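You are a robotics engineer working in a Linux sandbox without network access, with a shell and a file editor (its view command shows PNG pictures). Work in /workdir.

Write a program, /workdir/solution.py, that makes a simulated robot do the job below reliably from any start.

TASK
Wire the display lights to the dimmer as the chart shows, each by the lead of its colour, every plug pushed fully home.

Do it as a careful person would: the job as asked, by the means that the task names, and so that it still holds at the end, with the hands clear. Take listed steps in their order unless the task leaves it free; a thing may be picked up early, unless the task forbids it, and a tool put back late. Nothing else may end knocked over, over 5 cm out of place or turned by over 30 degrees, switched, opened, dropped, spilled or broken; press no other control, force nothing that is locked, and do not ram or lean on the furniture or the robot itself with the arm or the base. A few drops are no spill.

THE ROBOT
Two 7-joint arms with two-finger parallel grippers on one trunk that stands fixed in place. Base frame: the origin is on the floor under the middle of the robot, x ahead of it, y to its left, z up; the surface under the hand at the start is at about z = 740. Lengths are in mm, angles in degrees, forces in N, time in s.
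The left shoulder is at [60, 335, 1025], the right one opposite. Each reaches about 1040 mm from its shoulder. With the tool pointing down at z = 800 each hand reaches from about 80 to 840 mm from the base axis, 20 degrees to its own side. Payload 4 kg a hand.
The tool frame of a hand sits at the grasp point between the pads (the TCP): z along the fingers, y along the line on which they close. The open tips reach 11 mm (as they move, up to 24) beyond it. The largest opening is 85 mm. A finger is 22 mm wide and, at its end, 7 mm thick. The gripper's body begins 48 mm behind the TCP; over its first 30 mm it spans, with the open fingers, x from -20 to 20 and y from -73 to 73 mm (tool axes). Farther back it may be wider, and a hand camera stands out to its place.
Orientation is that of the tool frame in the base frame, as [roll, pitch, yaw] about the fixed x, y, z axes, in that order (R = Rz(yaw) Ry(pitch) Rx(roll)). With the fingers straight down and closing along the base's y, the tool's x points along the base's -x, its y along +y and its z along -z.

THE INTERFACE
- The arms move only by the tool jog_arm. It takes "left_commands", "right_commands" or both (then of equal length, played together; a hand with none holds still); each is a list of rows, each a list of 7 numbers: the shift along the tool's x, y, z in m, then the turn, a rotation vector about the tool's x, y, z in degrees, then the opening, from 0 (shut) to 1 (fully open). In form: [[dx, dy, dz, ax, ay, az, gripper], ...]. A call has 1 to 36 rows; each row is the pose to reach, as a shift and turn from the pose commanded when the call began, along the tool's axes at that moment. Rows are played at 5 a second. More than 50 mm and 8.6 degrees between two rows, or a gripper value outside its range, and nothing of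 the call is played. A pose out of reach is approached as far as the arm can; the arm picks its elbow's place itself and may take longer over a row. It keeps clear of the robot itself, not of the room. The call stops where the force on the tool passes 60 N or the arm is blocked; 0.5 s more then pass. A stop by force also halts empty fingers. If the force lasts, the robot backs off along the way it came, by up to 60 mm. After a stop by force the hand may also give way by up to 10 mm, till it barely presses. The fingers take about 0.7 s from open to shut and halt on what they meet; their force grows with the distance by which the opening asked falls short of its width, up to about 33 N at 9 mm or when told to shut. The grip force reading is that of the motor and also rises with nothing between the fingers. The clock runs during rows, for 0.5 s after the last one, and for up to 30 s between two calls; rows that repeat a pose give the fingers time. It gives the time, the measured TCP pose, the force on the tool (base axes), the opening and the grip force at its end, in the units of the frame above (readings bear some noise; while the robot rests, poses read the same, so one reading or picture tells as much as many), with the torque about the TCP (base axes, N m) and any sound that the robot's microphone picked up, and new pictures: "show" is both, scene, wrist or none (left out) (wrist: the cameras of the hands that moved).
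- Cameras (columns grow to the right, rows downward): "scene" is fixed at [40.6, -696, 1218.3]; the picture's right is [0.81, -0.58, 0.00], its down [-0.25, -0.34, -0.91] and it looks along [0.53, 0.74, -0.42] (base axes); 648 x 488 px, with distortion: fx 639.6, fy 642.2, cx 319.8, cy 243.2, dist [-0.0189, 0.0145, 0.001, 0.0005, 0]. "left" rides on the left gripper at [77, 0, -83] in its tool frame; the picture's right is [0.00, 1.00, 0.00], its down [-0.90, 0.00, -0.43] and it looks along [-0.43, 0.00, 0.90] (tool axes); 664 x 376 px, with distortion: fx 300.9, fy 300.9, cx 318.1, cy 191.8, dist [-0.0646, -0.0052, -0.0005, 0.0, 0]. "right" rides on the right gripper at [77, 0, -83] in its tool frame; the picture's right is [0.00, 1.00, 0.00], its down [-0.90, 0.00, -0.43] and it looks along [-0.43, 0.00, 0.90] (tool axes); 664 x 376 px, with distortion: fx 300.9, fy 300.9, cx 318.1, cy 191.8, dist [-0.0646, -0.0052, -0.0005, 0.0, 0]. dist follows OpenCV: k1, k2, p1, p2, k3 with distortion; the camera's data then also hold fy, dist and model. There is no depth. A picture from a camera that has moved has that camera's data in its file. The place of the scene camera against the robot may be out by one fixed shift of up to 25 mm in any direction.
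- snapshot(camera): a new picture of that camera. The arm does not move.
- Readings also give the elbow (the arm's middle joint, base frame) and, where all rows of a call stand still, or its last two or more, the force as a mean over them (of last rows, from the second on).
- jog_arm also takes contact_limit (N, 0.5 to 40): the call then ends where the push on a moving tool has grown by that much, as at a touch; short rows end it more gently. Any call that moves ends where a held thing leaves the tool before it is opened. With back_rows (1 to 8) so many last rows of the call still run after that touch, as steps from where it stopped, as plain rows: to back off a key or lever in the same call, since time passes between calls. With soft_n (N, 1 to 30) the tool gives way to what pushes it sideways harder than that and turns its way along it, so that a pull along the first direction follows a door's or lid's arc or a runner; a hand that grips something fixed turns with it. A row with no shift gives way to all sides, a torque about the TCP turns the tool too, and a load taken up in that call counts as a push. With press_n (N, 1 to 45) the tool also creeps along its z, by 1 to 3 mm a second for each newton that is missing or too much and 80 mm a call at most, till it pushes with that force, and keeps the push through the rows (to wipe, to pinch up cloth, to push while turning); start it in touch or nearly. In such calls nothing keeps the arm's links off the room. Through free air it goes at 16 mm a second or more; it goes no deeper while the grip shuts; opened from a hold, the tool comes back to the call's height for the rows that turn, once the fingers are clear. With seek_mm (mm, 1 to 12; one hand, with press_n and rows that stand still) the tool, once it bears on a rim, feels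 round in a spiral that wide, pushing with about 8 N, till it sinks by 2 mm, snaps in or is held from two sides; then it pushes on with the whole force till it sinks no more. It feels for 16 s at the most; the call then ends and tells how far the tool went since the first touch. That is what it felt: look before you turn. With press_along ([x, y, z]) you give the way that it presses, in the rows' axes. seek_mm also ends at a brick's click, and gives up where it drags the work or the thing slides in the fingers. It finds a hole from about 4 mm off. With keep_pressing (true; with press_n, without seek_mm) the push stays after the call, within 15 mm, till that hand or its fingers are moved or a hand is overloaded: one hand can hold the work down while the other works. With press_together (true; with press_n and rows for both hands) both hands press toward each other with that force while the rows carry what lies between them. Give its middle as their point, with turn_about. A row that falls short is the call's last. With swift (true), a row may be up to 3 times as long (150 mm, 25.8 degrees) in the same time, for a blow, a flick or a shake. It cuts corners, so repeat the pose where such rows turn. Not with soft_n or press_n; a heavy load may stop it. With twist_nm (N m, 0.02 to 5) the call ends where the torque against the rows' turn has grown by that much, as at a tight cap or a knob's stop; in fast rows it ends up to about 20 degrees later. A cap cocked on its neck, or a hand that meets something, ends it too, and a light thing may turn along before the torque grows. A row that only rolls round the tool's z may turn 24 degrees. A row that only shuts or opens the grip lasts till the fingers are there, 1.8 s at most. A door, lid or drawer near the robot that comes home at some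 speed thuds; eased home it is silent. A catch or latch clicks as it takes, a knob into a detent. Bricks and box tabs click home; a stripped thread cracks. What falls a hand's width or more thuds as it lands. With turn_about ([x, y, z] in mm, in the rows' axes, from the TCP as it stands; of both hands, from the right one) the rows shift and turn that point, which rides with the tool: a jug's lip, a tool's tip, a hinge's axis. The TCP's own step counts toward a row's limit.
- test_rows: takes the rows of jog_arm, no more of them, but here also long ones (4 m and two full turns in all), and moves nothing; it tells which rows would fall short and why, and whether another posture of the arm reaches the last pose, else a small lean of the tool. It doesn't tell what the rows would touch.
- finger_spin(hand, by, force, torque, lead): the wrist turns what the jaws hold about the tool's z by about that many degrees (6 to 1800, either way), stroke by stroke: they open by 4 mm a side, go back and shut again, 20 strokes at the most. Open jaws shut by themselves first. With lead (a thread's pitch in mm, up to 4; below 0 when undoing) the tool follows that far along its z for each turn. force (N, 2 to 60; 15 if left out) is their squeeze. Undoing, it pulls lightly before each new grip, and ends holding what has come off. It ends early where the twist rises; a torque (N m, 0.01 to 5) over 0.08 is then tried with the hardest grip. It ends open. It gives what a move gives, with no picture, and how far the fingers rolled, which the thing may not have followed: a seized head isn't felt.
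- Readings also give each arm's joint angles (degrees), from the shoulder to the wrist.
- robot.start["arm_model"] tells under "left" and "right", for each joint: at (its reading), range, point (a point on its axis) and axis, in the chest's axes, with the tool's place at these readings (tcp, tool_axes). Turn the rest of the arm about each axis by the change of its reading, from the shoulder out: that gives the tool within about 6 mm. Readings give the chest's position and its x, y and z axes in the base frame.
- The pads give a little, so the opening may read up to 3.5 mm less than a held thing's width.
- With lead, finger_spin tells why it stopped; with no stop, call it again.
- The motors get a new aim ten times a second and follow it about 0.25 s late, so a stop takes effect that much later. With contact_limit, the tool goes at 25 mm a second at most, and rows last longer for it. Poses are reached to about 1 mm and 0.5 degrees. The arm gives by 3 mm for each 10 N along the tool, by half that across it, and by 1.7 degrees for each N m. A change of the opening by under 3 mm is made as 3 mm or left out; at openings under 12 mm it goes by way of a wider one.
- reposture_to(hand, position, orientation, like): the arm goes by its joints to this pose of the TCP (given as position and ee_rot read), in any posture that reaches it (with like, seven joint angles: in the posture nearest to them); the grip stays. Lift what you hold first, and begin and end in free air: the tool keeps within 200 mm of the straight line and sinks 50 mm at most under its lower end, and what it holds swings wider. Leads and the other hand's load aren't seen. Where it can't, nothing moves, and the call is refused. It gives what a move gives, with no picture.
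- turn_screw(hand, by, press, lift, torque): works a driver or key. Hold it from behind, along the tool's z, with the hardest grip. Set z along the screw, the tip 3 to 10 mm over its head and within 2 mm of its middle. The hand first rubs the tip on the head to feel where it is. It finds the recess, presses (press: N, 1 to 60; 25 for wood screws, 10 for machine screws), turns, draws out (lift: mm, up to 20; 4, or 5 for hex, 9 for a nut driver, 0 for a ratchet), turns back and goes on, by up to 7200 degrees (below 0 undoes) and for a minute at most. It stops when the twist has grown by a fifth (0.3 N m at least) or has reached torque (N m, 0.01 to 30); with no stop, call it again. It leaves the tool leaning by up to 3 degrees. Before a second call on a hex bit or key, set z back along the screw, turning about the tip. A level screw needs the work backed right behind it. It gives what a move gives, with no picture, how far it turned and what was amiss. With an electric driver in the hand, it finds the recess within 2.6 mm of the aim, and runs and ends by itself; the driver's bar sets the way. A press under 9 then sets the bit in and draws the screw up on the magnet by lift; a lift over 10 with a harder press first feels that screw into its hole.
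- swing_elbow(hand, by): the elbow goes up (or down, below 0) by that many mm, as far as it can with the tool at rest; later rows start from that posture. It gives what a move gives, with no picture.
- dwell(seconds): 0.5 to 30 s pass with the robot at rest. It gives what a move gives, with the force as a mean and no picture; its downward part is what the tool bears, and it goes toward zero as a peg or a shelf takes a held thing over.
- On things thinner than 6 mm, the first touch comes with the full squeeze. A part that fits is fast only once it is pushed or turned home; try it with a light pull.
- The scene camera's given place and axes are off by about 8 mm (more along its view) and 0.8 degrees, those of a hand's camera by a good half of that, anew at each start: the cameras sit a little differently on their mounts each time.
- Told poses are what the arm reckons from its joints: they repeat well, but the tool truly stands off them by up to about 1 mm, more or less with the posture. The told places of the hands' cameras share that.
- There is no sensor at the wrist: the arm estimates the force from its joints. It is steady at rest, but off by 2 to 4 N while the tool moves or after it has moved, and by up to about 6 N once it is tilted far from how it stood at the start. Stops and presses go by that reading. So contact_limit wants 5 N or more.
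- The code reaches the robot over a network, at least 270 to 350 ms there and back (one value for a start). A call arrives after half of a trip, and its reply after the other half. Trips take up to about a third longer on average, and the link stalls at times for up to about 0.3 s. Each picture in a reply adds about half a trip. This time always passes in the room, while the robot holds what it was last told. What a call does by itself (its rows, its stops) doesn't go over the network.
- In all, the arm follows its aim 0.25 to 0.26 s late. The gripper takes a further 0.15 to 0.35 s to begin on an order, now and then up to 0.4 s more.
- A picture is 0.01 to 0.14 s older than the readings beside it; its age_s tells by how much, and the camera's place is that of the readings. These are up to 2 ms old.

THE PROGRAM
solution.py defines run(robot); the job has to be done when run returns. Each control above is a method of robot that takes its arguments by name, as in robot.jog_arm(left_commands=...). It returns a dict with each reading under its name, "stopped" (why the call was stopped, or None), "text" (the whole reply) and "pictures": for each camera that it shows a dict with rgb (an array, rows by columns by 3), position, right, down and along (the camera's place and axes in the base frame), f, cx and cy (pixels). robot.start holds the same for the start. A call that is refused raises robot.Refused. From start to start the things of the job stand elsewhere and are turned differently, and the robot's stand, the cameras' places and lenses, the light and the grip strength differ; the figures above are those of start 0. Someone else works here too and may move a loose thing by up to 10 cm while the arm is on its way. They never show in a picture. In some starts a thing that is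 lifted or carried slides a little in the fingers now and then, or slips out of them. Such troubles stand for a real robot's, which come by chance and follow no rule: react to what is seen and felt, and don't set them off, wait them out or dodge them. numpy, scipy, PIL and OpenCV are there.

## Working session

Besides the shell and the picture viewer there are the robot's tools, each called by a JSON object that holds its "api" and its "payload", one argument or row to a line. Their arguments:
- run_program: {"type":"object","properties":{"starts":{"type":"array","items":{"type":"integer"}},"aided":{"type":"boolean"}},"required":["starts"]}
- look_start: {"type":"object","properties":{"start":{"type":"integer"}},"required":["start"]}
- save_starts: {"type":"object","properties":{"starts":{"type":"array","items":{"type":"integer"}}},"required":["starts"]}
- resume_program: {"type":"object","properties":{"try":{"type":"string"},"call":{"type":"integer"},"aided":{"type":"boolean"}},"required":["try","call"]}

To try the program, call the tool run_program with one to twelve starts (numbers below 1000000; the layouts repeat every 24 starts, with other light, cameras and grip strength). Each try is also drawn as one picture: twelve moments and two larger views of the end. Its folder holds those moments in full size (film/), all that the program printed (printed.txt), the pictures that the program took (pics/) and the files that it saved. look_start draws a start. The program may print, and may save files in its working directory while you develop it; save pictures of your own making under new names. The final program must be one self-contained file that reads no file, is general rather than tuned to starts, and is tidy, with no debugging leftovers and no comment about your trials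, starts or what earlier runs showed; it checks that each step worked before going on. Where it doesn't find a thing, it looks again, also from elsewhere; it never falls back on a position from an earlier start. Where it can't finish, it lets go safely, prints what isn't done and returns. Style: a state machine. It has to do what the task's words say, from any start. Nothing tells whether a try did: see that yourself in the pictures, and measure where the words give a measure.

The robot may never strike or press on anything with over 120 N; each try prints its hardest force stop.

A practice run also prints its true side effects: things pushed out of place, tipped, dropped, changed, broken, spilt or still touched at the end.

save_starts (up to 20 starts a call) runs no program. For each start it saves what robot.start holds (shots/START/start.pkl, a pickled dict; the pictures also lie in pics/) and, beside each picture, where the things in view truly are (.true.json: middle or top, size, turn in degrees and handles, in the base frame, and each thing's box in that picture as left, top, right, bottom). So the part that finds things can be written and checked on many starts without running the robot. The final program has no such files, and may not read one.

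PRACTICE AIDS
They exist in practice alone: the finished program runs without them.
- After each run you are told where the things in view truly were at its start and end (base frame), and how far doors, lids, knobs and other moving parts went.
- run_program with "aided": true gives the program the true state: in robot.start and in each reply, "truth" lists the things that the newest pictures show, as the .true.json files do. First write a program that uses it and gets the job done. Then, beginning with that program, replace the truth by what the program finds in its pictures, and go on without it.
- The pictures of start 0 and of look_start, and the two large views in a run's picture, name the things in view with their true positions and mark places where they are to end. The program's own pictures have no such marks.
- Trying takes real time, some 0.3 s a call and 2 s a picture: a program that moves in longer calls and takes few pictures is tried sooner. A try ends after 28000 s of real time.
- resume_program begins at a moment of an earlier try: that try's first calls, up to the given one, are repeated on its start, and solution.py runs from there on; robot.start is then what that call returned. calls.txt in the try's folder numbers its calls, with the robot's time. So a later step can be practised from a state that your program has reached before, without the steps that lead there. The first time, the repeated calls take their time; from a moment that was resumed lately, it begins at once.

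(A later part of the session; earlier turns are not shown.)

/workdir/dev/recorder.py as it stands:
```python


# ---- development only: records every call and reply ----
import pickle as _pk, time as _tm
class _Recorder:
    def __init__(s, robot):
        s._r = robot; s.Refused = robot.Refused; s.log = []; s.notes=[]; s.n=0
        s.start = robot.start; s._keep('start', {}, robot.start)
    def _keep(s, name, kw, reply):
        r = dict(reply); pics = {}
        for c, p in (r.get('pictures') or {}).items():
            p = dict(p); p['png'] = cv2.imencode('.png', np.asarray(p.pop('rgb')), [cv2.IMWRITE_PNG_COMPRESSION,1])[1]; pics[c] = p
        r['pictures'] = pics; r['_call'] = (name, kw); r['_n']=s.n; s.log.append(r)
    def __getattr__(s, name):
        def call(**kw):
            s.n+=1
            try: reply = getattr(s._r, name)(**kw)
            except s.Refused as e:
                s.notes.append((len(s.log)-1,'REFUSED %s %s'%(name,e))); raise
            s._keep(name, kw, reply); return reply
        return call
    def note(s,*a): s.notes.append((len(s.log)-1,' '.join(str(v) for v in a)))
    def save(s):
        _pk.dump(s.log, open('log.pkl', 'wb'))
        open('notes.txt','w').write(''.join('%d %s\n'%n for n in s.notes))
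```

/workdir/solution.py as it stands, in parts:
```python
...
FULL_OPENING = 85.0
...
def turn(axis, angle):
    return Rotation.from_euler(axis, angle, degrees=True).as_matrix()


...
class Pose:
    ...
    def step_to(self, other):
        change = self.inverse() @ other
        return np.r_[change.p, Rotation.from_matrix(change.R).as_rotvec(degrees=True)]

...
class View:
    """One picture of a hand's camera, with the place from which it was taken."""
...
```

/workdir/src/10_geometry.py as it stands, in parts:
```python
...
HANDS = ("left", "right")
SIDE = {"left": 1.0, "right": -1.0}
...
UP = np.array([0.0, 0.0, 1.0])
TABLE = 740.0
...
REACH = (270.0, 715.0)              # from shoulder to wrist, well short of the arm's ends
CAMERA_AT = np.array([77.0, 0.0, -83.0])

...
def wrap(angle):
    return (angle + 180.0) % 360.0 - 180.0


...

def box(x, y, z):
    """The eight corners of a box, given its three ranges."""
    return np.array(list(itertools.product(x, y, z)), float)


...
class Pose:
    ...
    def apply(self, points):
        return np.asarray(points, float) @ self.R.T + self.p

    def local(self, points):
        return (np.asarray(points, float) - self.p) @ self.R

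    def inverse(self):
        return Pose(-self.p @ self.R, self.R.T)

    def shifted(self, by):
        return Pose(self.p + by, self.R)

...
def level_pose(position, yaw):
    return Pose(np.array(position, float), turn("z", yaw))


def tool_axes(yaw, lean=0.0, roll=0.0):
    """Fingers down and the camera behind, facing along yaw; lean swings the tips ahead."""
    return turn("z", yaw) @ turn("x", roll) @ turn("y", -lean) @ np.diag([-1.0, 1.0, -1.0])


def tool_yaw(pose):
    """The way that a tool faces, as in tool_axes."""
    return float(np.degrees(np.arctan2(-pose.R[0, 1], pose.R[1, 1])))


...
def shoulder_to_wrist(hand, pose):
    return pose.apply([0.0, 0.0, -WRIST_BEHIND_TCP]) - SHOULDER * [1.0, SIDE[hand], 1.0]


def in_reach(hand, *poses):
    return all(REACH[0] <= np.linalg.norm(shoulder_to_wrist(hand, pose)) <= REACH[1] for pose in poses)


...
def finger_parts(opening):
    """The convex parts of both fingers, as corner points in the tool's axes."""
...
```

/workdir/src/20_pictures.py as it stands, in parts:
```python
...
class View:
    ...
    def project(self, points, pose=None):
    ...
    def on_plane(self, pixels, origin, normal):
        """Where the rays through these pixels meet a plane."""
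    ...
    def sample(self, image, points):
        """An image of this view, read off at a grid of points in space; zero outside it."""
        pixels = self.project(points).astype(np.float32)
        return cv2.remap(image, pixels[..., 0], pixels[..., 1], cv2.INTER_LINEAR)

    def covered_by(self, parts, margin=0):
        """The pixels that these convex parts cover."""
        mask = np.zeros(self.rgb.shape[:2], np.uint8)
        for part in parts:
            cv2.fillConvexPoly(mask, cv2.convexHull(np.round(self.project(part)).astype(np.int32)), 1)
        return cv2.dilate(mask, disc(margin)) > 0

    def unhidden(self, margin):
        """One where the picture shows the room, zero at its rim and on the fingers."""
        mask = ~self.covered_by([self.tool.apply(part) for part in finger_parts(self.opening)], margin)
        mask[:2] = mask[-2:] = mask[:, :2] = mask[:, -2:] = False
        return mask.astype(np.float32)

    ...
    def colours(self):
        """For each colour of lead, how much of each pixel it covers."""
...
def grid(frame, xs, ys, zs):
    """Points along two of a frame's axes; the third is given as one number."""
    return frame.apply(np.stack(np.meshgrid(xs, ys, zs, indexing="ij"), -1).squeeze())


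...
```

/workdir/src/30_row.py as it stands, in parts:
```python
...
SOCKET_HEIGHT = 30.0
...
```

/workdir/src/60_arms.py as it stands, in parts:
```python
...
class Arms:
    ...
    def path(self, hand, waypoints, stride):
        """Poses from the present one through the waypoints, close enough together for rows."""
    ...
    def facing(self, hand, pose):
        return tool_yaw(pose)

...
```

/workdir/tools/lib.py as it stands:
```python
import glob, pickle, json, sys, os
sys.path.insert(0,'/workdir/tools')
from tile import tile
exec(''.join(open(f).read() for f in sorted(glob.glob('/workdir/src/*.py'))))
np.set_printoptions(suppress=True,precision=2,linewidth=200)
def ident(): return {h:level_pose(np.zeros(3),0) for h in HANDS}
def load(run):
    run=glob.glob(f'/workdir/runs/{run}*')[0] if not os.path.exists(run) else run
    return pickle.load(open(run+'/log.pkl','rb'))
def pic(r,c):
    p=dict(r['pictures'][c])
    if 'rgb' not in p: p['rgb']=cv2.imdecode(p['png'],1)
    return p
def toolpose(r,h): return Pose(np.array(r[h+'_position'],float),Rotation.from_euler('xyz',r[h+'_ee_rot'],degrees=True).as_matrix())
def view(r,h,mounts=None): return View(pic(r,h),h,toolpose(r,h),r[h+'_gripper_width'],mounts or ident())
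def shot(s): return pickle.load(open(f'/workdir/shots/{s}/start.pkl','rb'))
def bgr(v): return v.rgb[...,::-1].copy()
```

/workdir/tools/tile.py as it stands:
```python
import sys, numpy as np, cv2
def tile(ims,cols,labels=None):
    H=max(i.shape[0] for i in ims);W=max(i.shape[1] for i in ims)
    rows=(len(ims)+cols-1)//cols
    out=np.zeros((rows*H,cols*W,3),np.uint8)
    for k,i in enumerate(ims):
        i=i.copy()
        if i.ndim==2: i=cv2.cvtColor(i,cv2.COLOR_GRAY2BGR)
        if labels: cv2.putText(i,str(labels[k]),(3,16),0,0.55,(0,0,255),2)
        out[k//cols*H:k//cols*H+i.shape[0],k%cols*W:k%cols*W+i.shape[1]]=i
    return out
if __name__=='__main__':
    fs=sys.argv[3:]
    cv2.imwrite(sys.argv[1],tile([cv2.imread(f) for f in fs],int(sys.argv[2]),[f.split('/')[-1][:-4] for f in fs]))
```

View /workdir/view/a.png

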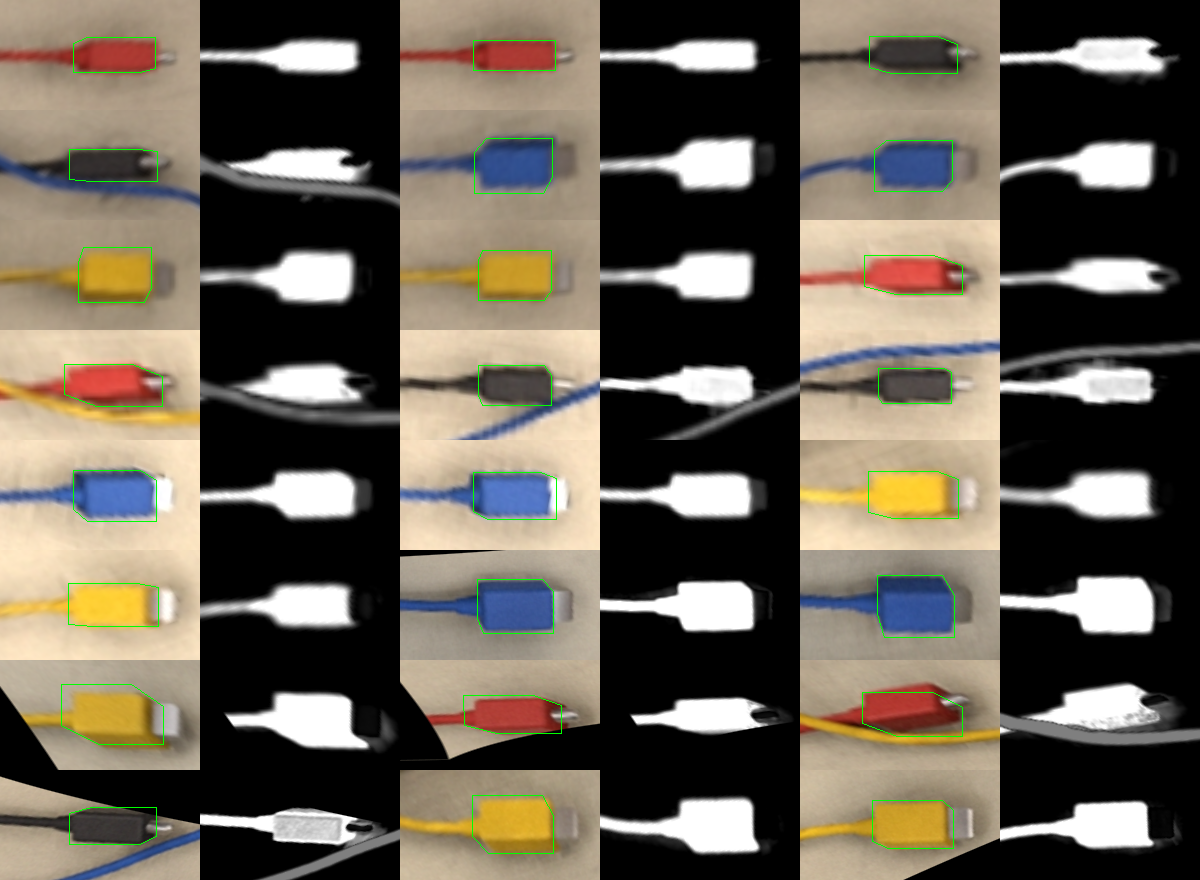

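```bash
cd /workdir && cat > src/40_plugs.py <<'E'
# ---------------------------------------------------------------------------
# Plugs and cords. A plug's frame sits in the middle of its body, with x
# toward its tip and z up.
# ---------------------------------------------------------------------------

PLUG_WIDTH = {"round": 12.0, "flat": 16.0}
PLUG_HEIGHT = 12.0
PLUG_FRONT, PLUG_TIP, PLUG_REAR = 13.5, 23.0, -13.0
CORD_WIDTH = 4.5


def plug_parts(width):
    """A plug's body and the stiff part of its cord, as corner points."""
    return [box((PLUG_REAR, PLUG_FRONT), (-width / 2, width / 2), (-6, 6)), box((-25, PLUG_REAR), (-4, 4), (-4, 4))]


def plug_probes(width, heights):
    """Points on and around a plug, weighted so that its colour at them sums to about one on a true plug."""
    edge, rear, front = width / 2 - 0.8, PLUG_REAR + 0.8, PLUG_FRONT - 0.8
    groups = [(0.4, lattice(np.linspace(rear, front - 3, 7), (-edge, edge), heights)),
              (0.1, lattice((rear,), (-edge, edge), heights)),
              (0.15, lattice((front,), np.linspace(-edge, edge, 4), heights[-1:])),
              (0.15, lattice((-9, -3, 3, 9), (0,), heights[-1:])),
              (0.2, lattice((-16, -19, -22, -26, -30), (0,), (-1,))),
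              (-0.4, lattice((-10, 0, 10), (-edge - 8, edge + 8), (0,))),
              (-0.1, lattice((27, 30, 33), (0,), (-1,))),
              (-0.1, lattice((-22,), (-8, 8), (0,)))]
    return (np.concatenate([points for _, points in groups]),
            np.concatenate([np.full(len(points), weight / len(points)) for weight, points in groups]))


def placed(points, places):
    """Points of a plug's frame, set down at each of these places (x, y, z, yaw)."""
    cos, sin = np.cos(np.radians(places[:, 3:])), np.sin(np.radians(places[:, 3:]))
    x, y, z = points.T
    return places[:, None, :3] + np.stack([cos * x - sin * y, sin * x + cos * y, z + 0 * cos], -1)


def rate(view, image, probes, places):
    """The weighted sum of an image over the probes, set down at each of these places."""
    points, weights = probes
    return np.concatenate([view.sample(image, placed(points, some)) @ weights
                           for some in np.array_split(places, len(places) // 8000 + 1)])


def fit(view, evidence, width, place):
    """The level plug near this place that fits the picture best, and how well."""
    probes, steps = plug_probes(width, (-5.2, 0, 5.2)), np.arange(-2, 3)
    moves = lattice(steps, steps, (0,), steps * 3.5)
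    for size in (2.0, 1.0, 0.5, 0.25):
        places = place + size * moves
        scores = rate(view, evidence, probes, places)
        place = places[np.argmax(scores)]
    return level_pose(place[:3], place[3]), float(scores.max())


class Sight:
    """What one view shows of the leads on the table in front of the row."""

    def __init__(self, view, row, seated):
        self.view = view
        boxes = [row.apply(box((-1, 90), (along, along + 40), (0, 62))) for along in np.arange(-700.0, 700.0, 40.0)]
        pixels = np.moveaxis(np.mgrid[:view.rgb.shape[0], :view.rgb.shape[1]][::-1], 0, -1)
        self.shown = view.unhidden(3) * (row.local(view.on_plane(pixels, row.p, UP))[..., 0] < 0)
        self.shown *= ~view.covered_by(boxes)
        self.shares = {colour: share * self.shown for colour, share in view.colours.items()}
        self.clutter = np.max([*self.shares.values()], 0)
        self.loose = ~view.covered_by([pose.apply(part) for pose in seated for part in plug_parts(16)], 3)

    def spots(self, pitch, height):
        """A grid over the table, as far as the view is steep enough."""
        reach = 1.2 * (self.view.pose.p[2] - TABLE)
        steps = np.arange(-reach, reach, pitch)
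        points = grid(level_pose([*self.view.pose.p[:2], TABLE + height], 0.0), steps, steps, 0.0)
        return points, np.hypot(steps[:, None], steps) < reach

    def plugs(self, colour, width):
        """The loose plugs of this colour, best first. Where another lead covers one, that counts half."""
        spots, steep = self.spots(2.5, PLUG_HEIGHT / 2)
        own = steep * cv2.GaussianBlur(self.view.sample(self.shares[colour] * self.loose, spots), (0, 0), 1.8)
        seeds = spots[own > 0.33][np.argsort(-own[own > 0.33])[:1500]]
        if not len(seeds):
            return []
        places = np.c_[np.repeat(seeds, 18, 0), np.tile(np.arange(0.0, 360.0, 20.0), len(seeds))]
        evidence = np.maximum(self.shares[colour], 0.5 * self.clutter) * self.loose
        scores = rate(self.view, evidence, plug_probes(width, (0,)), places)
        found = []
        while len(found) < 12 and scores.max() > 0.45:
            best = places[np.argmax(scores)]
            scores[np.linalg.norm(places[:, :2] - best[:2], axis=1) < 11] = 0
            found += [Plug(colour, width, *fit(self.view, evidence, width, best + [0, 0, 0, about]), self)
                      for about in (0, 180)]
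        return distinct(plug for plug in found if plug.score > 0.6)


@dataclass(eq=False)
class Plug:
    colour: str
    width: float
    pose: Pose
    score: float
    sight: Sight

    XS, YS = np.arange(-60.0, 36.0), np.arange(-26.0, 27.0)

    @cached_property
    def strays(self):
        """A map, over XS and YS, of the cords and other plugs that lie on, under or beside this plug."""
        view, shares = self.sight.view, dict(self.sight.shares)
        own = [*plug_parts(self.width), box((-70, -25), (-5, 5), (-5, 0))]
        tip = box((PLUG_FRONT, PLUG_TIP + 1), (-self.width / 2, self.width / 2), (-6, 3))
        shares[self.colour] = shares[self.colour] * ~view.covered_by(map(self.pose.apply, own), 2)
        shares["black"] = shares["black"] * ~view.covered_by([self.pose.apply(tip)], 1)
        taken = view.sample(np.max([*shares.values()], 0), grid(self.pose, self.XS, self.YS, 0.0)) > 0.55
        return cv2.morphologyEx(taken.astype(np.uint8), cv2.MORPH_OPEN, np.ones((3, 3), np.uint8))

    def stray_area(self, rear, front, half_width):
        return int(self.strays[(self.XS >= rear) & (self.XS <= front)][:, np.abs(self.YS) <= half_width].sum())


def distinct(plugs):
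    """The best of these plugs, without those that overlap a better one."""
    kept = []
    for plug in sorted(plugs, key=lambda plug: -plug.score):
        offsets = [np.abs(other.pose.local(plug.pose.p)) for other in kept]
        if not any(offset[0] < 24 and offset[1] < 10 for offset in offsets):
            kept.append(plug)
    return kept


E
cat > src/50_planning.py <<'E'
# ---------------------------------------------------------------------------
# Planning of grasps
# ---------------------------------------------------------------------------

GRIP_SHIFT = -4.0                   # the pads hold a plug this far ahead of its middle
CARRY_HEIGHT = 85.0                 # of a carried plug, above the table
CARRY_DISTANCE = 110.0              # of a carried plug, from the row


@lru_cache(maxsize=None)
def gripper_points(opening):
    """Points all over the fingers, the gripper's body and its camera, in the tool's axes."""
    parts = [*finger_parts(opening), box((-45, 45), (-45, 45), (-200, -80)), box((-62, 0), (-30, 30), (-200, -100)),
             box((40, 104), (-27, 27), (-125, -58))]
    points = [a + (b - a) * share for part in parts for a, b in itertools.combinations(part, 2)
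              for share in np.linspace(0, 1, 5)]
    return np.unique(np.round(points), axis=0)


def gripper_is_clear(tool, opening, row, seated):
    """Whether the gripper keeps off the boxes, what stands on them, and the plugs that are home."""
    x, y, z = row.local(tool.apply(gripper_points(opening))).T
    hits = ((x > -3) & (z < 64)) | ((x > 20) & (z < 225))
    for pose in seated:
        hits |= (x > -42) & (np.abs(y - row.local(pose.p)[1]) < 11) & (np.abs(z - SOCKET_HEIGHT) < 9)
    return not hits.any()


@dataclass(eq=False)
class Grasp:
    hand: str
    plug: Plug
    shift: float                    # along the plug, from its middle
    lean: float = 0.0
    roll: float = 0.0
    about: float = 0.0              # 180 with the camera ahead of the plug

    @property
    def opening(self):
        return self.plug.width + (8.0 if self.roll else 10.0)

    @property
    def on_body(self):
        return self.shift > PLUG_REAR - 8

    @cached_property
    def pinched(self):
        """The area of stray cord that would come between the pads."""
        return self.plug.stray_area(self.shift - 12, self.shift + 12, self.plug.width / 2 + 1.5)

    @cached_property
    def trodden(self):
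        """The area of stray cord under and between the fingers."""
        return self.plug.stray_area(self.shift - 13, self.shift + 13, self.opening / 2 + 9)

    @cached_property
    def tool(self):
        """The tool's pose: its tips just off the table, or just above a cord that lies beside the plug."""
        axes = tool_axes(self.plug.pose.yaw + self.about, self.lean, self.roll)
        pads = np.concatenate([part for width in (self.opening, self.plug.width) for part in finger_parts(width)[::4]])
        clearance = 4.5 if self.trodden > 8 and self.on_body and not self.roll else 1.3
        rise = TABLE + clearance - (pads @ axes.T)[:, 2].min() - self.plug.pose.p[2]
        return Pose(self.plug.pose.apply([self.shift, 0.0, 0.0]) + axes[:, 2] * rise / axes[2, 2], axes)

    def tool_for(self, plug_pose):
        """The tool's pose that has the held plug at this pose."""
        return plug_pose @ self.plug.pose.inverse() @ self.tool

    def reaches(self, plug_pose, spare=0.0):
        tool = self.tool_for(plug_pose)
        return in_reach(self.hand, tool, spare) and in_reach(self.hand, tool.shifted(UP * CARRY_HEIGHT))

    def inserts(self, socket_pose):
        """Whether a plug that is held like this can be pushed into this socket."""
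        return (self.shift == GRIP_SHIFT and self.lean >= 0 and not self.roll and not self.about
                and in_reach(self.hand, self.tool_for(socket_pose)))

    @property
    def awkwardness(self):
        return (abs(self.shift - GRIP_SHIFT) / 25 + abs(self.lean) / 30 + abs(self.roll) / 10 + self.about / 120
                + self.pinched / 8 + self.trodden / 100 + (0.0 if self.on_body else 0.5))


def grasps_of(plug):
    """All the ways of taking a plug that are worth a thought."""
    return [Grasp(hand, plug, shift, lean, roll, about) for hand in HANDS
            for shift in (GRIP_SHIFT, 4.0, 12.0, 18.0, -12.0, -18.0, -28.0, -36.0)
            for lean, roll in ((0, 0), (10, 0), (20, 0), (-15, 0), (0, 16), (0, -16))
            for about in (0, 180)]


def resting_place(grasp, socket_pose, row, seated, sights):
    """A clear place near by at which to lay a held plug, so that it can be taken from there to its socket."""
    plug = grasp.plug
    steps = lattice(np.arange(-240.0, -99.0, 20.0), np.arange(-500.0, 501.0, 20.0), (PLUG_HEIGHT / 2,),
                    (0, 25, -25, 50, -50, 90, -90, 135, -135))
    places = np.c_[row.apply(steps[:, :3]), plug.pose.yaw + steps[:, 3]]
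    around = lattice(np.arange(-28.0, 29.0, 3.0), np.arange(-27.0, 28.0, 3.0), (-3,))
    clutter = np.max([rate(sight.view, sight.clutter, (around, np.full(len(around), 9.0)), places)
                      for sight in sights], 0)
    moved = places[:, :3] - plug.pose.p
    backward = np.maximum(-moved @ plug.pose.R[:, 0], 0.0)
    costs = clutter / 30 + (np.linalg.norm(moved, axis=1) + backward) / 100 + np.abs(steps[:, 3]) / 60
    for place in places[np.argsort(costs)]:
        pose = level_pose(place[:3], place[3])
        if not grasp.reaches(pose):
            continue
        regrasps = [Grasp(hand, plug, GRIP_SHIFT, lean) for hand in HANDS for lean in (0, 10, 20)]
        if (any(again.inserts(socket_pose) and again.reaches(pose, spare=35.0) for again in regrasps)
                and gripper_is_clear(grasp.tool_for(pose), grasp.opening, row, seated)):
            return pose
    return None


E
python - <<'E'
g=open('/workdir/src/10_geometry.py').read()
g=g.replace('''def box(x, y, z):
    """The eight corners of a box, given its three ranges."""
    return np.array(list(itertools.product(x, y, z)), float)
''','''def lattice(*axes):
    """All combinations of these coordinates, one to a line."""
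    return np.array(list(itertools.product(*axes)), float)


def box(x, y, z):
    """The eight corners of a box, given its three ranges."""
    return lattice(x, y, z)
''')
g=g.replace('''def in_reach(hand, *poses):
    return all(REACH[0] <= np.linalg.norm(shoulder_to_wrist(hand, pose)) <= REACH[1] for pose in poses)
''','''def facing(hand, pose):
    """The tool's yaw, counted the way round that this hand's wrist turns to it."""
    middle = -SIDE[hand] * WRIST_MIDDLE
    return middle + wrap(tool_yaw(pose) - middle)


def in_reach(hand, pose, spare=0.0):
    """Whether the arm reaches this pose, with so many mm and degrees to spare."""
    return (REACH[0] + spare <= np.linalg.norm(shoulder_to_wrist(hand, pose)) <= REACH[1] - spare
            and abs(facing(hand, pose) + SIDE[hand] * WRIST_MIDDLE) <= WRIST_RANGE - spare)
''')
g=g.replace('''CAMERA_AT =''','''WRIST_MIDDLE, WRIST_RANGE = 45.0, 150.0     # the wrist turns this far to both sides of an inward heading
CAMERA_AT =''')
open('/workdir/src/10_geometry.py','w').write(g)
p=open('/workdir/src/20_pictures.py').read()
p=p.replace('''        for part in parts:
            cv2.fillConvexPoly(mask, cv2.convexHull(np.round(self.project(part)).astype(np.int32)), 1)
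''','''        for part in parts:
            if self.pose.local(part)[:, 2].min() > 10:
                cv2.fillConvexPoly(mask, cv2.convexHull(np.round(self.project(part)).astype(np.int32)), 1)
''')
open('/workdir/src/20_pictures.py','w').write(p)
E
grep -n "heard\|stopped" runs/008_start0/printed.txt | head -5; python - <<'E'
import sys; sys.path.insert(0,'/workdir/tools')
from lib import *
L=load('008_start0')
print(L[14]['text']); print({k:v for k,v in L[14].items() if k not in('text','pictures','truth')}); print(L[-1]['time'] if 'time' in L[-1] else L[-1].keys())
E
sed -n 1,40p dev/ex5.py
```

```text
4:14 by [45. -0.  0.] at [547.1, -19.5, 789.7] [-179.3, -1.8, -179.6] F [-2.6, -0.5, 2.0] [0.02, -0.1, -0.05] w 15.8 [([546.0, -20.0, 770.0], -90.0, 90)] stopped in row 14 (right hand) ['heard: snap']
10:26 by [45. -0.  0.] at [547.3, -319.9, 789.4] [-179.7, -2.3, -179.8] F [-4.4, -0.6, 3.3] [0.31, -0.49, -0.1] w 15.8 [([546.0, -320.0, 770.0], -90.0, 90), ([546.0, -20.0, 770.0], -90.0, 90)] stopped in row 14 (right hand) ['heard: snap']
16:38 by [45.  0.  0.] at [545.0, 19.6, 790.4] [179.1, -1.9, 179.7] F [-1.5, 2.4, 0.6] [0.09, 0.19, 0.03] w 15.8 [([546.0, 20.0, 770.0], -90.0, 90), ([546.0, -320.0, 770.0], -90.0, 90), ([546.0, -20.0, 770.0], -90.0, 89)] stopped in row 14 (left hand): ['heard: snap']
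22:50 by [45.  0.  0.] at [546.1, 319.6, 789.5] [179.6, -2.5, -180.0] F [-0.8, -0.5, 0.2] [0.22, -0.02, -0.06] w 15.8 [([546.0, 320.0, 770.0], -90.0, 90), ([546.0, 20.0, 770.0], -90.0, 90), ([546.0, -320.0, 770.0], -90.0, 90), ([546.0, -20.0, 770.0], -90.0, 89)] stopped in row 14 (left hand): ['heard: snap']
28:62 by [45.  0.  0.] at [546.5, 60.4, 791.7] [-178.9, -1.8, -179.6] F [-2.0, -1.8, 0.8] [0.36, -0.04, -0.02] w 11.9 [([546.0, 60.0, 770.0], -90.0, 89), ([546.0, 320.0, 770.0], -90.0, 90), ([546.0, 20.0, 770.0], -90.0, 90), ([546.0, -320.0, 770.0], -90.0, 90), ([546.0, -20.0, 770.0], -90.0, 89)] stopped in row 14 (right hand) ['heard: snap']
time: 54.6
left_position: [330.1, 380.2, 1000.1]
left_ee_rot: [179.9, 0.2, 179.9]
left_force: [-0.6, 1.1, -1.9]
left_moment: [-0.08, -0.19, -0.03]
left_gripper_width: 34.6
left_finger_force: 0.0
left_joint angles: [-95.0, 3.6, -85.8, 115.4, -175.9, -64.1, 7.4]
left_elbow: [47.0, 349.0, 1445.2]
right_position: [547.1, -19.5, 789.7]
right_ee_rot: [-179.3, -1.8, -179.6]
right_force: [-2.6, -0.5, 2.0]
right_moment: [0.02, -0.1, -0.05]
right_gripper_width: 15.8
right_finger_force: 32.3
right_joint angles: [10.9, 61.5, -46.8, 72.4, -136.2, -66.1, -60.1]
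right_elbow: [422.0, -268.1, 1230.0]
right joints allow a turn about the tool's z of: [140.0, -250.0]
chest position: [-0.0, -0.1, 1024.8]
chest axes: [[1.0, 0.0, 0.0], [0.0, 1.0, 0.0], [0.0, 0.0, 1.0]]
heard: snap
stopped in row 14 (right hand): the force on the tool changed by as much as was asked; the commanded pose now lies on the row's line, as far along as the tool got
{'stopped': "stopped in row 14 (right hand): the force on the tool changed by as much as was asked; the commanded pose now lies on the row's line, as far along as the tool got", 'time': 54.6, 'left_position': [330.1, 380.2, 1000.1], 'left_ee_rot': [179.9, 0.2, 179.9], 'left_force': [-0.6, 1.1, -1.9], 'left_moment': [-0.08, -0.19, -0.03], 'left_gripper_width': 34.6, 'left_finger_force': 0.0, 'left_joint angles': [-95.0, 3.6, -85.8, 115.4, -175.9, -64.1, 7.4], 'left_elbow': [47.0, 349.0, 1445.2], 'right_position': [547.1, -19.5, 789.7], 'right_ee_rot': [-179.3, -1.8, -179.6], 'right_force': [-2.6, -0.5, 2.0], 'right_moment': [0.02, -0.1, -0.05], 'right_gripper_width': 15.8, 'right_finger_force': 32.3, 'right_joint angles': [10.9, 61.5, -46.8, 72.4, -136.2, -66.1, -60.1], 'right_elbow': [422.0, -268.1, 1230.0], "right joints allow a turn about the tool's z of": [140.0, -250.0], 'chest position': [-0.0, -0.1, 1024.8], 'chest axes': [[1.0, 0.0, 0.0], [0.0, 1.0, 0.0], [0.0, 0.0, 1.0]], 'heard': 'snap', 'stopped in row 14 (right hand)': "the force on the tool changed by as much as was asked; the commanded pose now lies on the row's line, as far along as the tool got"}
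267.4

def run(robot):
    b=Bot(robot); b.tell=lambda *a:None
    b.go('left',[400,300,1050],tool(-5)); b.flip('left')
    b.go('right',[400,-300,1050],tool(0)); b.flip('right')
    jobs=[('yellow','right',-20),('yellow','right',-320),('blue','left',20),('blue','left',320),('red','right',60),('red','right',-180),('black','left',-60),('black','left',180)]
    for n,(col,h,y) in enumerate(jobs):
        o='left' if h=='right' else 'right'
        b.go(o,[330,380 if o=='left' else -380,1000],tool(0),g=0.4)
        b.go(h,[430,0,1000],tool(0),g=0.4,show='both')
        free=[t for t in b.plugs(col) if t['centre'][2]<760]
        t=max(free,key=lambda t:t['centre'][0]); print(col,t)
        c=np.array(t['centre']); yaw=(t['yaw']+90+180)%360-180; R=tool(yaw); c=c-rotz(yaw)@[1,0,0]
        b.go(h,[c[0],c[1],830],R,show='wrist')
        b.go(h,[c[0],c[1],765.5],R,step=20,show='wrist')
        b.grip[h]=0; b.by(h,[0,0,0],show='wrist')
        b.go(h,[c[0],c[1],840],R)
        b.go(h,[500,y,820],tool(0),step=25)
        b.go(h,[528,y+(0,0,1.5,0,0,2.5,0,0)[n],789.5+(0,0,0,1.5,0,0,2,-2)[n]],tool(0),show='wrist',hold=3)
        b.by(h,[0,0,0])
        b.by(h,[45,0,0],n=15,contact_limit=35,show='wrist')
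        b.grip[h]=0.33; b.by(h,[0,0,0],show='wrist')
        b.by(h,[-5,0,70],n=3,show='both')
    b.go('left',[330,380,1000]); b.go('right',[430,0,1050],show='both')
    b.save()
```

```bash
cd /workdir && cat > /tmp/a.py <<'E'
import sys; sys.path.insert(0,'/workdir/tools')
from lib import *
L=load('008_start0'); ims=[]
for off in (9,12):
  for n in (0,2,4,6):
    r=L[n*12+off]; h=[c for c in r['pictures']][0]; v=view(r,h)
    c=np.round(v.project(v.tool.apply([0,0,19.5]))).astype(int)
    ims.append(cv2.resize(bgr(v)[c[1]-90:c[1]+45,c[0]-50:c[0]+50],None,fx=3,fy=3,interpolation=cv2.INTER_CUBIC))
cv2.imwrite('view/a.png',tile(ims,4))
E
python /tmp/a.py
```

```text
(no output)
```

View /workdir/view/a.png

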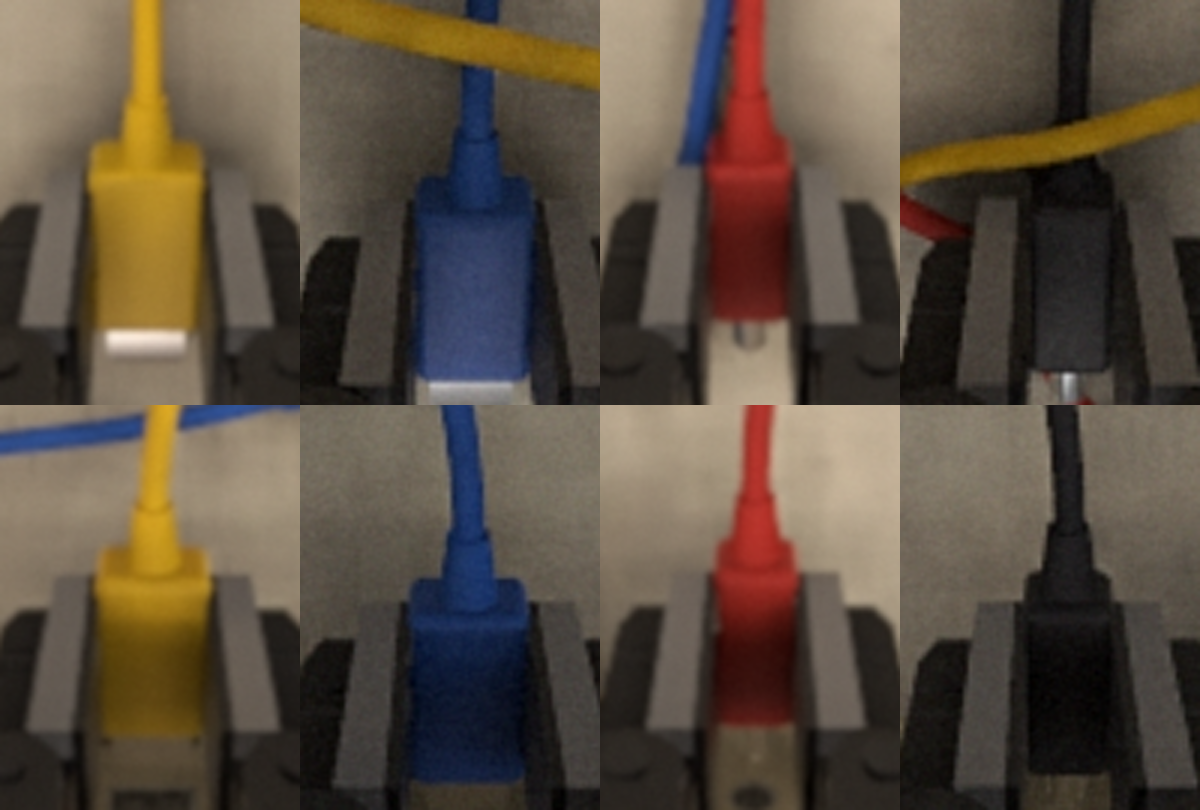

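```bash
cd /workdir && cat > src/60_arms.py <<'E'
# ---------------------------------------------------------------------------
# The arms
# ---------------------------------------------------------------------------

class Arms:
    """Moves the hands by poses in the base frame and keeps the newest readings."""

    def __init__(self, robot):
        self.robot, self.reply = robot, robot.start
        self.openings = {hand: FULL_OPENING for hand in HANDS}
        self.mounts = {hand: level_pose(np.zeros(3), 0.0) for hand in HANDS}
        self.views, self.heard = {}, ""

    def pose(self, hand):
        axes = Rotation.from_euler("xyz", self.reply[hand + "_ee_rot"], degrees=True).as_matrix()
        return Pose(np.array(self.reply[hand + "_position"], float), axes)

    def width(self, hand):
        return float(self.reply[hand + "_gripper_width"])

    def joints(self, hand):
        return np.array(self.reply[hand + "_joint angles"], float)

    def is_at(self, hand, pose, distance=3.0, angle=3.0):
        step = self.pose(hand).step_to(pose)
        return np.linalg.norm(step[:3]) < distance and np.linalg.norm(step[3:]) < angle

    def take(self, reply):
        self.reply = reply
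        self.heard += " " + str(reply.get("heard") or "")
        for hand, picture in (reply.get("pictures") or {}).items():
            if hand in HANDS:
                self.views[hand] = View(picture, hand, self.pose(hand), self.width(hand), self.mounts)
        return not reply.get("stopped")

    def rows(self, hand, poses):
        steps = [self.pose(hand).step_to(pose) for pose in poses]
        opening = self.openings[hand] / FULL_OPENING
        return [[*map(float, step[:3] / 1000), *map(float, step[3:]), opening] for step in steps]

    def path(self, hand, waypoints, stride):
        """Poses from the present one through the waypoints, close enough together for rows."""
        poses, here = [], self.pose(hand)
        for waypoint in waypoints:
            swing = facing(hand, waypoint) - facing(hand, here)
            rest = Rotation.from_matrix(here.R.T @ turn("z", -swing) @ waypoint.R).as_rotvec()
            angle = abs(swing) + np.degrees(np.linalg.norm(rest))
            count = int(max(np.linalg.norm(waypoint.p - here.p) / stride, angle / 7.0)) + 1
            poses += [Pose(here.p + (waypoint.p - here.p) * share,
                           turn("z", swing * share) @ here.R @ Rotation.from_rotvec(rest * share).as_matrix())
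                      for share in np.arange(1, count + 1) / count]
            here = waypoint
        return poses

    def move(self, stride=40.0, look=False, limit=None, **waypoints):
        """Takes one or both hands through their waypoints; tells whether nothing stopped them."""
        paths = {hand: self.path(hand, poses, stride) for hand, poses in waypoints.items()}
        length = max(map(len, paths.values())) + 1
        paths = {hand: poses + poses[-1:] * (length - len(poses)) for hand, poses in paths.items()}
        for first in range(0, length, 22):
            orders = {hand + "_commands": self.rows(hand, poses[first:first + 22]) for hand, poses in paths.items()}
            if limit:
                orders["contact_limit"] = limit
            if look and first + 22 >= length:
                orders["show"] = "wrist"
            if not self.take(self.robot.jog_arm(**orders)):
                return False
        return True

    def go(self, hand, *waypoints, **options):
        return self.move(**{hand: waypoints}, **options)

    def stay(self, hand, **options):
        """Rows that stand still, for the fingers to move or for a press."""
        rows = [[0.0] * 6 + [self.openings[hand] / FULL_OPENING]] * 4
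        return self.take(self.robot.jog_arm(**{hand + "_commands": rows}, **options))

    def set_opening(self, hand, opening):
        self.openings[hand] = opening
        self.stay(hand)

    def wrist_is_over(self, hand):
        return self.joints(hand)[5] < 0

    def turn_wrist_over(self, hand, pose):
        """Goes to this pose in the wrist's other posture, in which its last joint has room to turn both ways."""
        like = self.joints(hand)
        like[4:] = like[4] - np.copysign(180.0, like[4]), -like[5], like[6] - np.copysign(180.0, like[6])
        angles = Rotation.from_matrix(pose.R).as_euler("xyz", degrees=True)
        try:
            self.take(self.robot.reposture_to(hand=hand, position=pose.p.tolist(), orientation=angles.tolist(),
                                              like=like.tolist()))
        except self.robot.Refused:
            pass


E
cat > dev/ex7.py <<'E'

def run(robot):
    robot=_Recorder(robot)
    try:
        arms=Arms(robot)
        for h in HANDS:
            s=SIDE[h]
            for n,(x,y,z,yaw,lean) in enumerate([(430,335,1080,0,0),(450,335,1120,-20,25),(400,300,1060,15,10),(480,380,1100,-40,35),(380,380,1100,30,0)]):
                p=Pose(np.array([x,s*y,z],float),tool_axes(s*yaw,lean))
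                arms.go(h,p); j=arms.joints(h); t=arms.reply['time']
                if not arms.wrist_is_over(h): arms.turn_wrist_over(h,p)
                print(h,n,j.round(),arms.joints(h).round(),round(arms.reply['time']-t),arms.is_at(h,p))
                if arms.wrist_is_over(h): break
    finally: robot.save()
E
cat src/*.py dev/recorder.py dev/ex7.py > solution.py; grep REFUSED -r runs/009_start3/notes.txt; python - <<'E'
import sys; sys.path.insert(0,'/workdir/tools')
from lib import *
L=load('009_start3')
for r in L: print(r['left_position'],r['left_joint angles'],r['left_elbow'])
for s in range(24):
    r=shot(s); print(s,np.round(r['left_joint angles']),np.round(r['right_joint angles']),np.round(r['left_position']),np.round(r['right_position']))
E
```

```text
1 REFUSED reposture_to it found no way there; nothing moved
[430.7, 331.3, 1109.3] [48.8, 10.7, 60.8, 87.9, -9.4, 86.7, -167.9] [122.0, 271.9, 1437.1]
[399.6, 300.3, 1060.0] [55.7, 6.0, 57.2, 100.2, -5.3, 76.8, -169.5] [94.9, 294.0, 1443.0]
0 [ -4.  23. -28.  81.  10.  79. 156.] [-33.  21. -73.  88.  20.  86. 139.] [ 499.  217. 1047.] [ 411. -207. 1089.]
1 [ -9.  27. -41.  78.  18.  81. 149.] [ -6.  18. -44.  83.  13.  84. 143.] [ 506.  200. 1045.] [ 432. -156. 1084.]
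2 [-36.  24. -62.  86.  21.  83. 153.] [ -4.  19. -41.  84.  12.  82. 143.] [ 463.  284. 1067.] [ 434. -152. 1071.]
3 [  49.   11.   61.   88.   -9.   87. -168.] [ 10.  21. -28.  80.  10.  81. 141.] [ 431.  331. 1109.] [ 447. -109. 1062.]
4 [ 17.  21. -22.  71.   8.  89. 142.] [-38.  19. -75.  90.  19.  85. 142.] [ 449.   95. 1104.] [ 402. -223. 1092.]
5 [-25.  20. -44.  90.  14.  76. 159.] [ -8.  30. -44.  76.  20.  83. 145.] [ 466.  280. 1036.] [ 512. -182. 1047.]
6 [ -5.  13. -35.  82.   8.  87. 150.] [  5.  19. -33.  78.  10.  86. 143.] [ 421.  183. 1110.] [ 441. -130. 1092.]
7 [-11.  31. -49.  76.  23.  83. 143.] [ -6.  19. -43.  85.  13.  81. 142.] [ 511.  186. 1044.] [ 433. -155. 1067.]
8 [-14.  25. -40.  86.  16.  75. 152.] [ -8.  18. -44.  86.  12.  81. 144.] [ 492.  228. 1017.] [ 428. -167. 1069.]
9 [-18.  23. -61.  86.  20.  83. 136.] [-17.  15. -49.  86.  11.  84. 148.] [ 429.  166. 1066.] [ 417. -194. 1092.]
10 [ 17.  24. -24.  80.  10.  77. 139.] [-39.  33. -75.  92.  32.  81. 141.] [ 453.   80. 1031.] [ 466. -281. 1024.]
11 [-10.  29. -44.  80.  20.  79. 146.] [  1.  18. -37.  79.  11.  86. 143.] [ 508.  192. 1027.] [ 437. -142. 1096.]
12 [-11.  17. -25.  91.   8.  74. 165.] [-15.  30. -54.  77.  24.  84. 143.] [ 470.  273. 1030.] [ 506. -199. 1051.]
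13 [-30.  37. -73.  86.  35.  83. 136.] [  1.  21. -37.  86.  13.  77. 141.] [ 490.  237. 1022.] [ 440. -134. 1043.]
14 [  5.  12. -23.  83.   5.  85. 153.] [-19.  31. -55.  84.  26.  78. 142.] [ 423.  180. 1103.] [ 498. -216. 1014.]
15 [-23.  20. -42.  92.  14.  74. 159.] [ -0.  21. -40.  83.  13.  81. 140.] [ 466.  280. 1024.] [ 440. -134. 1061.]
16 [ 12.  20. -26.  72.   9.  90. 143.] [-39.  18. -76.  88.  18.  87. 143.] [ 446.  111. 1111.] [ 400. -226. 1102.]
17 [ -3.  18. -40.  81.  11.  85. 144.] [-33.  20. -73.  85.  20.  88. 140.] [ 434.  153. 1091.] [ 410. -207. 1106.]
18 [ -2.  14. -31.  87.   7.  81. 150.] [-14.  29. -50.  78.  22.  83. 145.] [ 424.  178. 1077.] [ 505. -203. 1050.]
19 [ -1.  30. -35.  78.  17.  78. 146.] [-38.  32. -74.  89.  31.  83. 142.] [ 517.  166. 1020.] [ 469. -274. 1037.]
20 [ 24.  18. -25.  86.   8.  78. 131.] [-52.  32. -89.  87.  32.  92. 144.] [ 373.   47. 1050.] [ 436. -324. 1088.]
21 [  7.  18. -29.  78.   9.  86. 145.] [-51.  38. -92.  93.  38.  89. 138.] [ 440.  134. 1098.] [ 439. -320. 1047.]
22 [ 12.  23. -29.  81.  11.  78. 139.] [-42.  26. -89.  88.  26.  92. 134.] [ 450.   96. 1041.] [ 400. -226. 1108.]
23 [ -8.  18. -26.  86.   8.  78. 162.] [  8.  19. -30.  75.  10.  89. 143.] [ 479.  257. 1051.] [ 443. -125. 1108.]
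```

```bash
cd /workdir && python - <<'E'
import sys; sys.path.insert(0,'/workdir/tools')
from lib import *
m=shot(3)['arm_model']
for h in HANDS:
    print(h,type(m[h]), [ (j['range']) for j in (m[h]['joints'] if 'joints' in m[h] else m[h])])
L=load('008_start0')
for h in HANDS:
    J=np.array([r[h+'_joint angles'] for r in L[5:]]); print(h,J.min(0),J.max(0))
E
```

```text
Traceback (most recent call last):
  File "<stdin>", line 5, in <module>
TypeError: string indices must be integers, not 'str'
```

{"api": "run_program", "payload": {
  "starts": [3,13]
}}

```text
start 3: the program ran to its end; ended at 29 s after 6 calls; force stops 0; side effects: none; picture: runs/010_start3/film.png
truly, at the start (base frame, mm): red lead middle [608.0, 409.0, 743.0]; red plug middle [552.0, 275.0, 746.0], turned 167.0 degrees; red plug middle [603.0, 264.0, 746.0], turned 167.0 degrees; blue lead middle [641.0, -24.0, 743.0]; blue plug middle [560.0, 89.0, 746.0], turned 34.0 degrees; blue plug middle [603.0, 119.0, 746.0], turned 34.0 degrees; yellow lead middle [663.0, 322.0, 743.0]; yellow plug middle [614.0, 187.0, 746.0], turned 169.0 degrees; yellow plug middle [665.0, 177.0, 746.0], turned 169.0 degrees; black lead middle [423.0, -77.0, 738.0]; black plug middle [490.0, 51.0, 746.0], turned -38.0 degrees; black plug middle [531.0, 19.0, 746.0], turned -38.0 degrees
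truly, at the end (base frame, mm): red lead middle [608.0, 409.0, 743.0]; red plug middle [552.0, 275.0, 746.0], turned 167.0 degrees; red plug middle [603.0, 264.0, 746.0], turned 167.0 degrees; blue lead middle [641.0, -24.0, 743.0]; blue plug middle [560.0, 89.0, 746.0], turned 34.0 degrees; blue plug middle [603.0, 119.0, 746.0], turned 34.0 degrees; yellow lead middle [663.0, 322.0, 743.0]; yellow plug middle [614.0, 187.0, 746.0], turned 169.0 degrees; yellow plug middle [665.0, 177.0, 746.0], turned 169.0 degrees; black lead middle [423.0, -77.0, 738.0]; black plug middle [490.0, 51.0, 746.0], turned -38.0 degrees; black plug middle [531.0, 19.0, 746.0], turned -38.0 degrees
left 0 [  48.   11.   60.   93.  -10.   82. -167.] [  48.   11.   60.   93.  -10.   82. -167.] 0 True
left 1 [  56.  -13.   54.  104.    2.   60. -161.] [  58.  -14.   54.  105. -176.  -59.   16.] 11 True
right 0 [-26.  10. -30.  91.   5.  81. 175.] [ -27.   10.  -32.   90. -175.  -81.   -5.] 11 True

start 13: the program ran to its end; ended at 34 s after 4 calls; force stops 0; side effects: none; picture: runs/010_start13/film.png
truly, at the start (base frame, mm): red lead middle [496.0, 321.0, 743.0]; red plug middle [404.0, 199.0, 746.0], turned 153.0 degrees; red plug middle [458.0, 190.0, 746.0], turned 153.0 degrees; blue lead middle [608.0, -236.0, 743.0]; blue plug middle [574.0, -101.0, 746.0], turned 13.0 degrees; blue plug middle [624.0, -89.0, 746.0], turned 13.0 degrees; yellow lead middle [490.0, 248.0, 744.0]; yellow plug middle [533.0, 110.0, 746.0], turned -152.0 degrees; yellow plug middle [579.0, 134.0, 746.0], turned -153.0 degrees; black lead middle [425.0, -203.0, 743.0]; black plug middle [430.0, -59.0, 746.0], turned -12.0 degrees; black plug middle [480.0, -70.0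, 746.0], turned -12.0 degrees
truly, at the end (base frame, mm): red lead middle [496.0, 321.0, 743.0]; red plug middle [404.0, 199.0, 746.0], turned 153.0 degrees; red plug middle [458.0, 190.0, 746.0], turned 153.0 degrees; blue lead middle [608.0, -236.0, 743.0]; blue plug middle [574.0, -101.0, 746.0], turned 13.0 degrees; blue plug middle [624.0, -89.0, 746.0], turned 13.0 degrees; yellow lead middle [490.0, 248.0, 744.0]; yellow plug middle [533.0, 110.0, 746.0], turned -152.0 degrees; yellow plug middle [579.0, 134.0, 746.0], turned -153.0 degrees; black lead middle [425.0, -203.0, 743.0]; black plug middle [430.0, -59.0, 746.0], turned -12.0 degrees; black plug middle [480.0, -70.0, 746.0], turned -12.0 degrees
left 0 [-56.  29. -86.  90.  28.  88. 150.] [ -56.   28.  -84.   90. -152.  -87.  -29.] 14 True
right 0 [-27.  10. -31.  90.   5.  81. 175.] [ -28.   10.  -33.   91. -174.  -81.   -5.] 16 True
```

```bash
cd /workdir && python - <<'E'
import sys; sys.path.insert(0,'/workdir/tools')
from lib import *
m=shot(3)['arm_model']
print(str(m)[:1500])
L=load('008_start0')
for h in HANDS:
    J=np.array([r[h+'_joint angles'] for r in L[5:]]); print(h,J.min(0),J.max(0))
E
```

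```text
{'left': {'at': [48.84, 10.75, 60.81, 87.92, -9.42, 86.72, -167.95], 'range': [[-175.0, 175.0], [-126.0, 126.0], [-175.0, 175.0], [2.0, 145.0], [-175.0, 175.0], [-117.0, 117.0], [-175.0, 175.0]], 'point': [[60.0, 330.0, -128.4], [64.0, 333.5, 0.0], [94.7, 308.2, 206.7], [121.7, 272.5, 412.3], [326.5, 309.8, 399.8], [430.0, 331.7, 393.9], [430.4, 331.5, 226.5]], 'axis': [[0.0, 0.0, -1.0], [0.7529, 0.6581, 0.0], [0.1227, -0.1404, 0.9825], [-0.1972, 0.9667, 0.1628], [0.9765, 0.2085, -0.0552], [-0.2089, 0.9779, -0.0006], [0.0021, -0.0002, -1.0]], 'slides': [False, False, False, False, False, False, False], 'tcp': [430.7, 331.5, 84.4], 'tool_axes': [[-1.0, -0.0001, -0.0021], [-0.0001, 1.0, -0.0002], [0.0021, -0.0002, -1.0]]}, 'right': {'at': [10.5, 21.27, -28.4, 79.91, 10.04, 81.32, 141.23], 'range': [[-175.0, 175.0], [-126.0, 126.0], [-175.0, 175.0], [2.0, 145.0], [-175.0, 175.0], [-117.0, 117.0], [-175.0, 175.0]], 'point': [[60.0, -330.0, -128.4], [61.0, -335.3, 0.0], [137.2, -327.6, 196.0], [208.4, -308.7, 393.2], [365.3, -174.7, 362.9], [446.8, -109.0, 346.9], [446.7, -108.8, 179.4]], 'axis': [[0.0, 0.0, 1.0], [-0.1822, 0.9833, 0.0], [-0.3567, -0.0661, -0.9319], [-0.5961, 0.7841, 0.1725], [-0.7707, -0.6191, 0.1508], [-0.6262, 0.7796, 0.0002], [0.0001, -0.0002, 1.0]], 'slides': [False, False, False, False, False, False, False], 'tcp': [446.7, -108.8, 37.4], 'tool_axes': [[-1.0, 0.0, 0.0001], [0.0, 1.0, 0.0002], [-0.0001, 0.0002, -1.0]]}}
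left [ -95.3    3.6  -94.2   56.2 -175.9  -80.8 -175.9] [  45.6   65.3  -17.2  115.5 -132.8  -37.1    7.5]
right [ -92.4   14.1  -95.7   56.1 -164.7  -88.5 -147.3] [  31.6   65.9  -26.7  115.7 -131.9  -35.4   -7.6]
```

```bash
cd /workdir && python - <<'E'
s=open('src/60_arms.py').read()
i=s.index('    def wrist_is_over'); 
s=s[:i]+'''    def in_working_posture(self, hand):
        joints = self.joints(hand)
        return joints[1] > 0 and joints[2] < 30 and joints[4] < 0 and joints[5] < 0

    def take_working_posture(self, hand, pose):
        """Goes to this pose with the elbow out and the wrist turned over, so that the tool can turn both ways."""
        angles = Rotation.from_matrix(pose.R).as_euler("xyz", degrees=True)
        try:
            self.take(self.robot.reposture_to(hand=hand, position=pose.p.tolist(), orientation=angles.tolist(),
                                              like=WORKING_POSTURE))
        except self.robot.Refused:
            pass


'''
s=s.replace('''class Arms:''','''WORKING_POSTURE = [-40.0, 22.0, -70.0, 88.0, -160.0, -85.0, -25.0]


class Arms:''').replace('''# ---------------------------------------------------------------------------

WORKING''','''# ---------------------------------------------------------------------------

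WORKING''')
open('src/60_arms.py','w').write(s)
E
cat > dev/ex7.py <<'E'

def run(robot):
    robot=_Recorder(robot)
    try:
        arms=Arms(robot)
        arms.move(**{h:[Pose(np.array([420,SIDE[h]*300,1080.]),tool_axes(0))] for h in HANDS})
        for h in HANDS:
            s=SIDE[h]
            for n,(x,y,z,yaw,lean) in enumerate([(420,300,1080,0,0),(450,335,1120,-20,25),(400,220,1060,-30,10),(480,380,1100,-40,35),(380,380,1100,30,0)]):
                p=Pose(np.array([x,s*y,z],float),tool_axes(s*yaw,lean))
                arms.go(h,p); j=arms.joints(h); t=arms.reply['time']
                arms.take_working_posture(h,p)
                print(h,n,j.round(),arms.joints(h).round(),round(arms.reply['time']-t),arms.is_at(h,p))
                if arms.in_working_posture(h): break
    finally: robot.save()
E
cat src/*.py dev/recorder.py dev/ex7.py > solution.py
```

```text
(no output)
```

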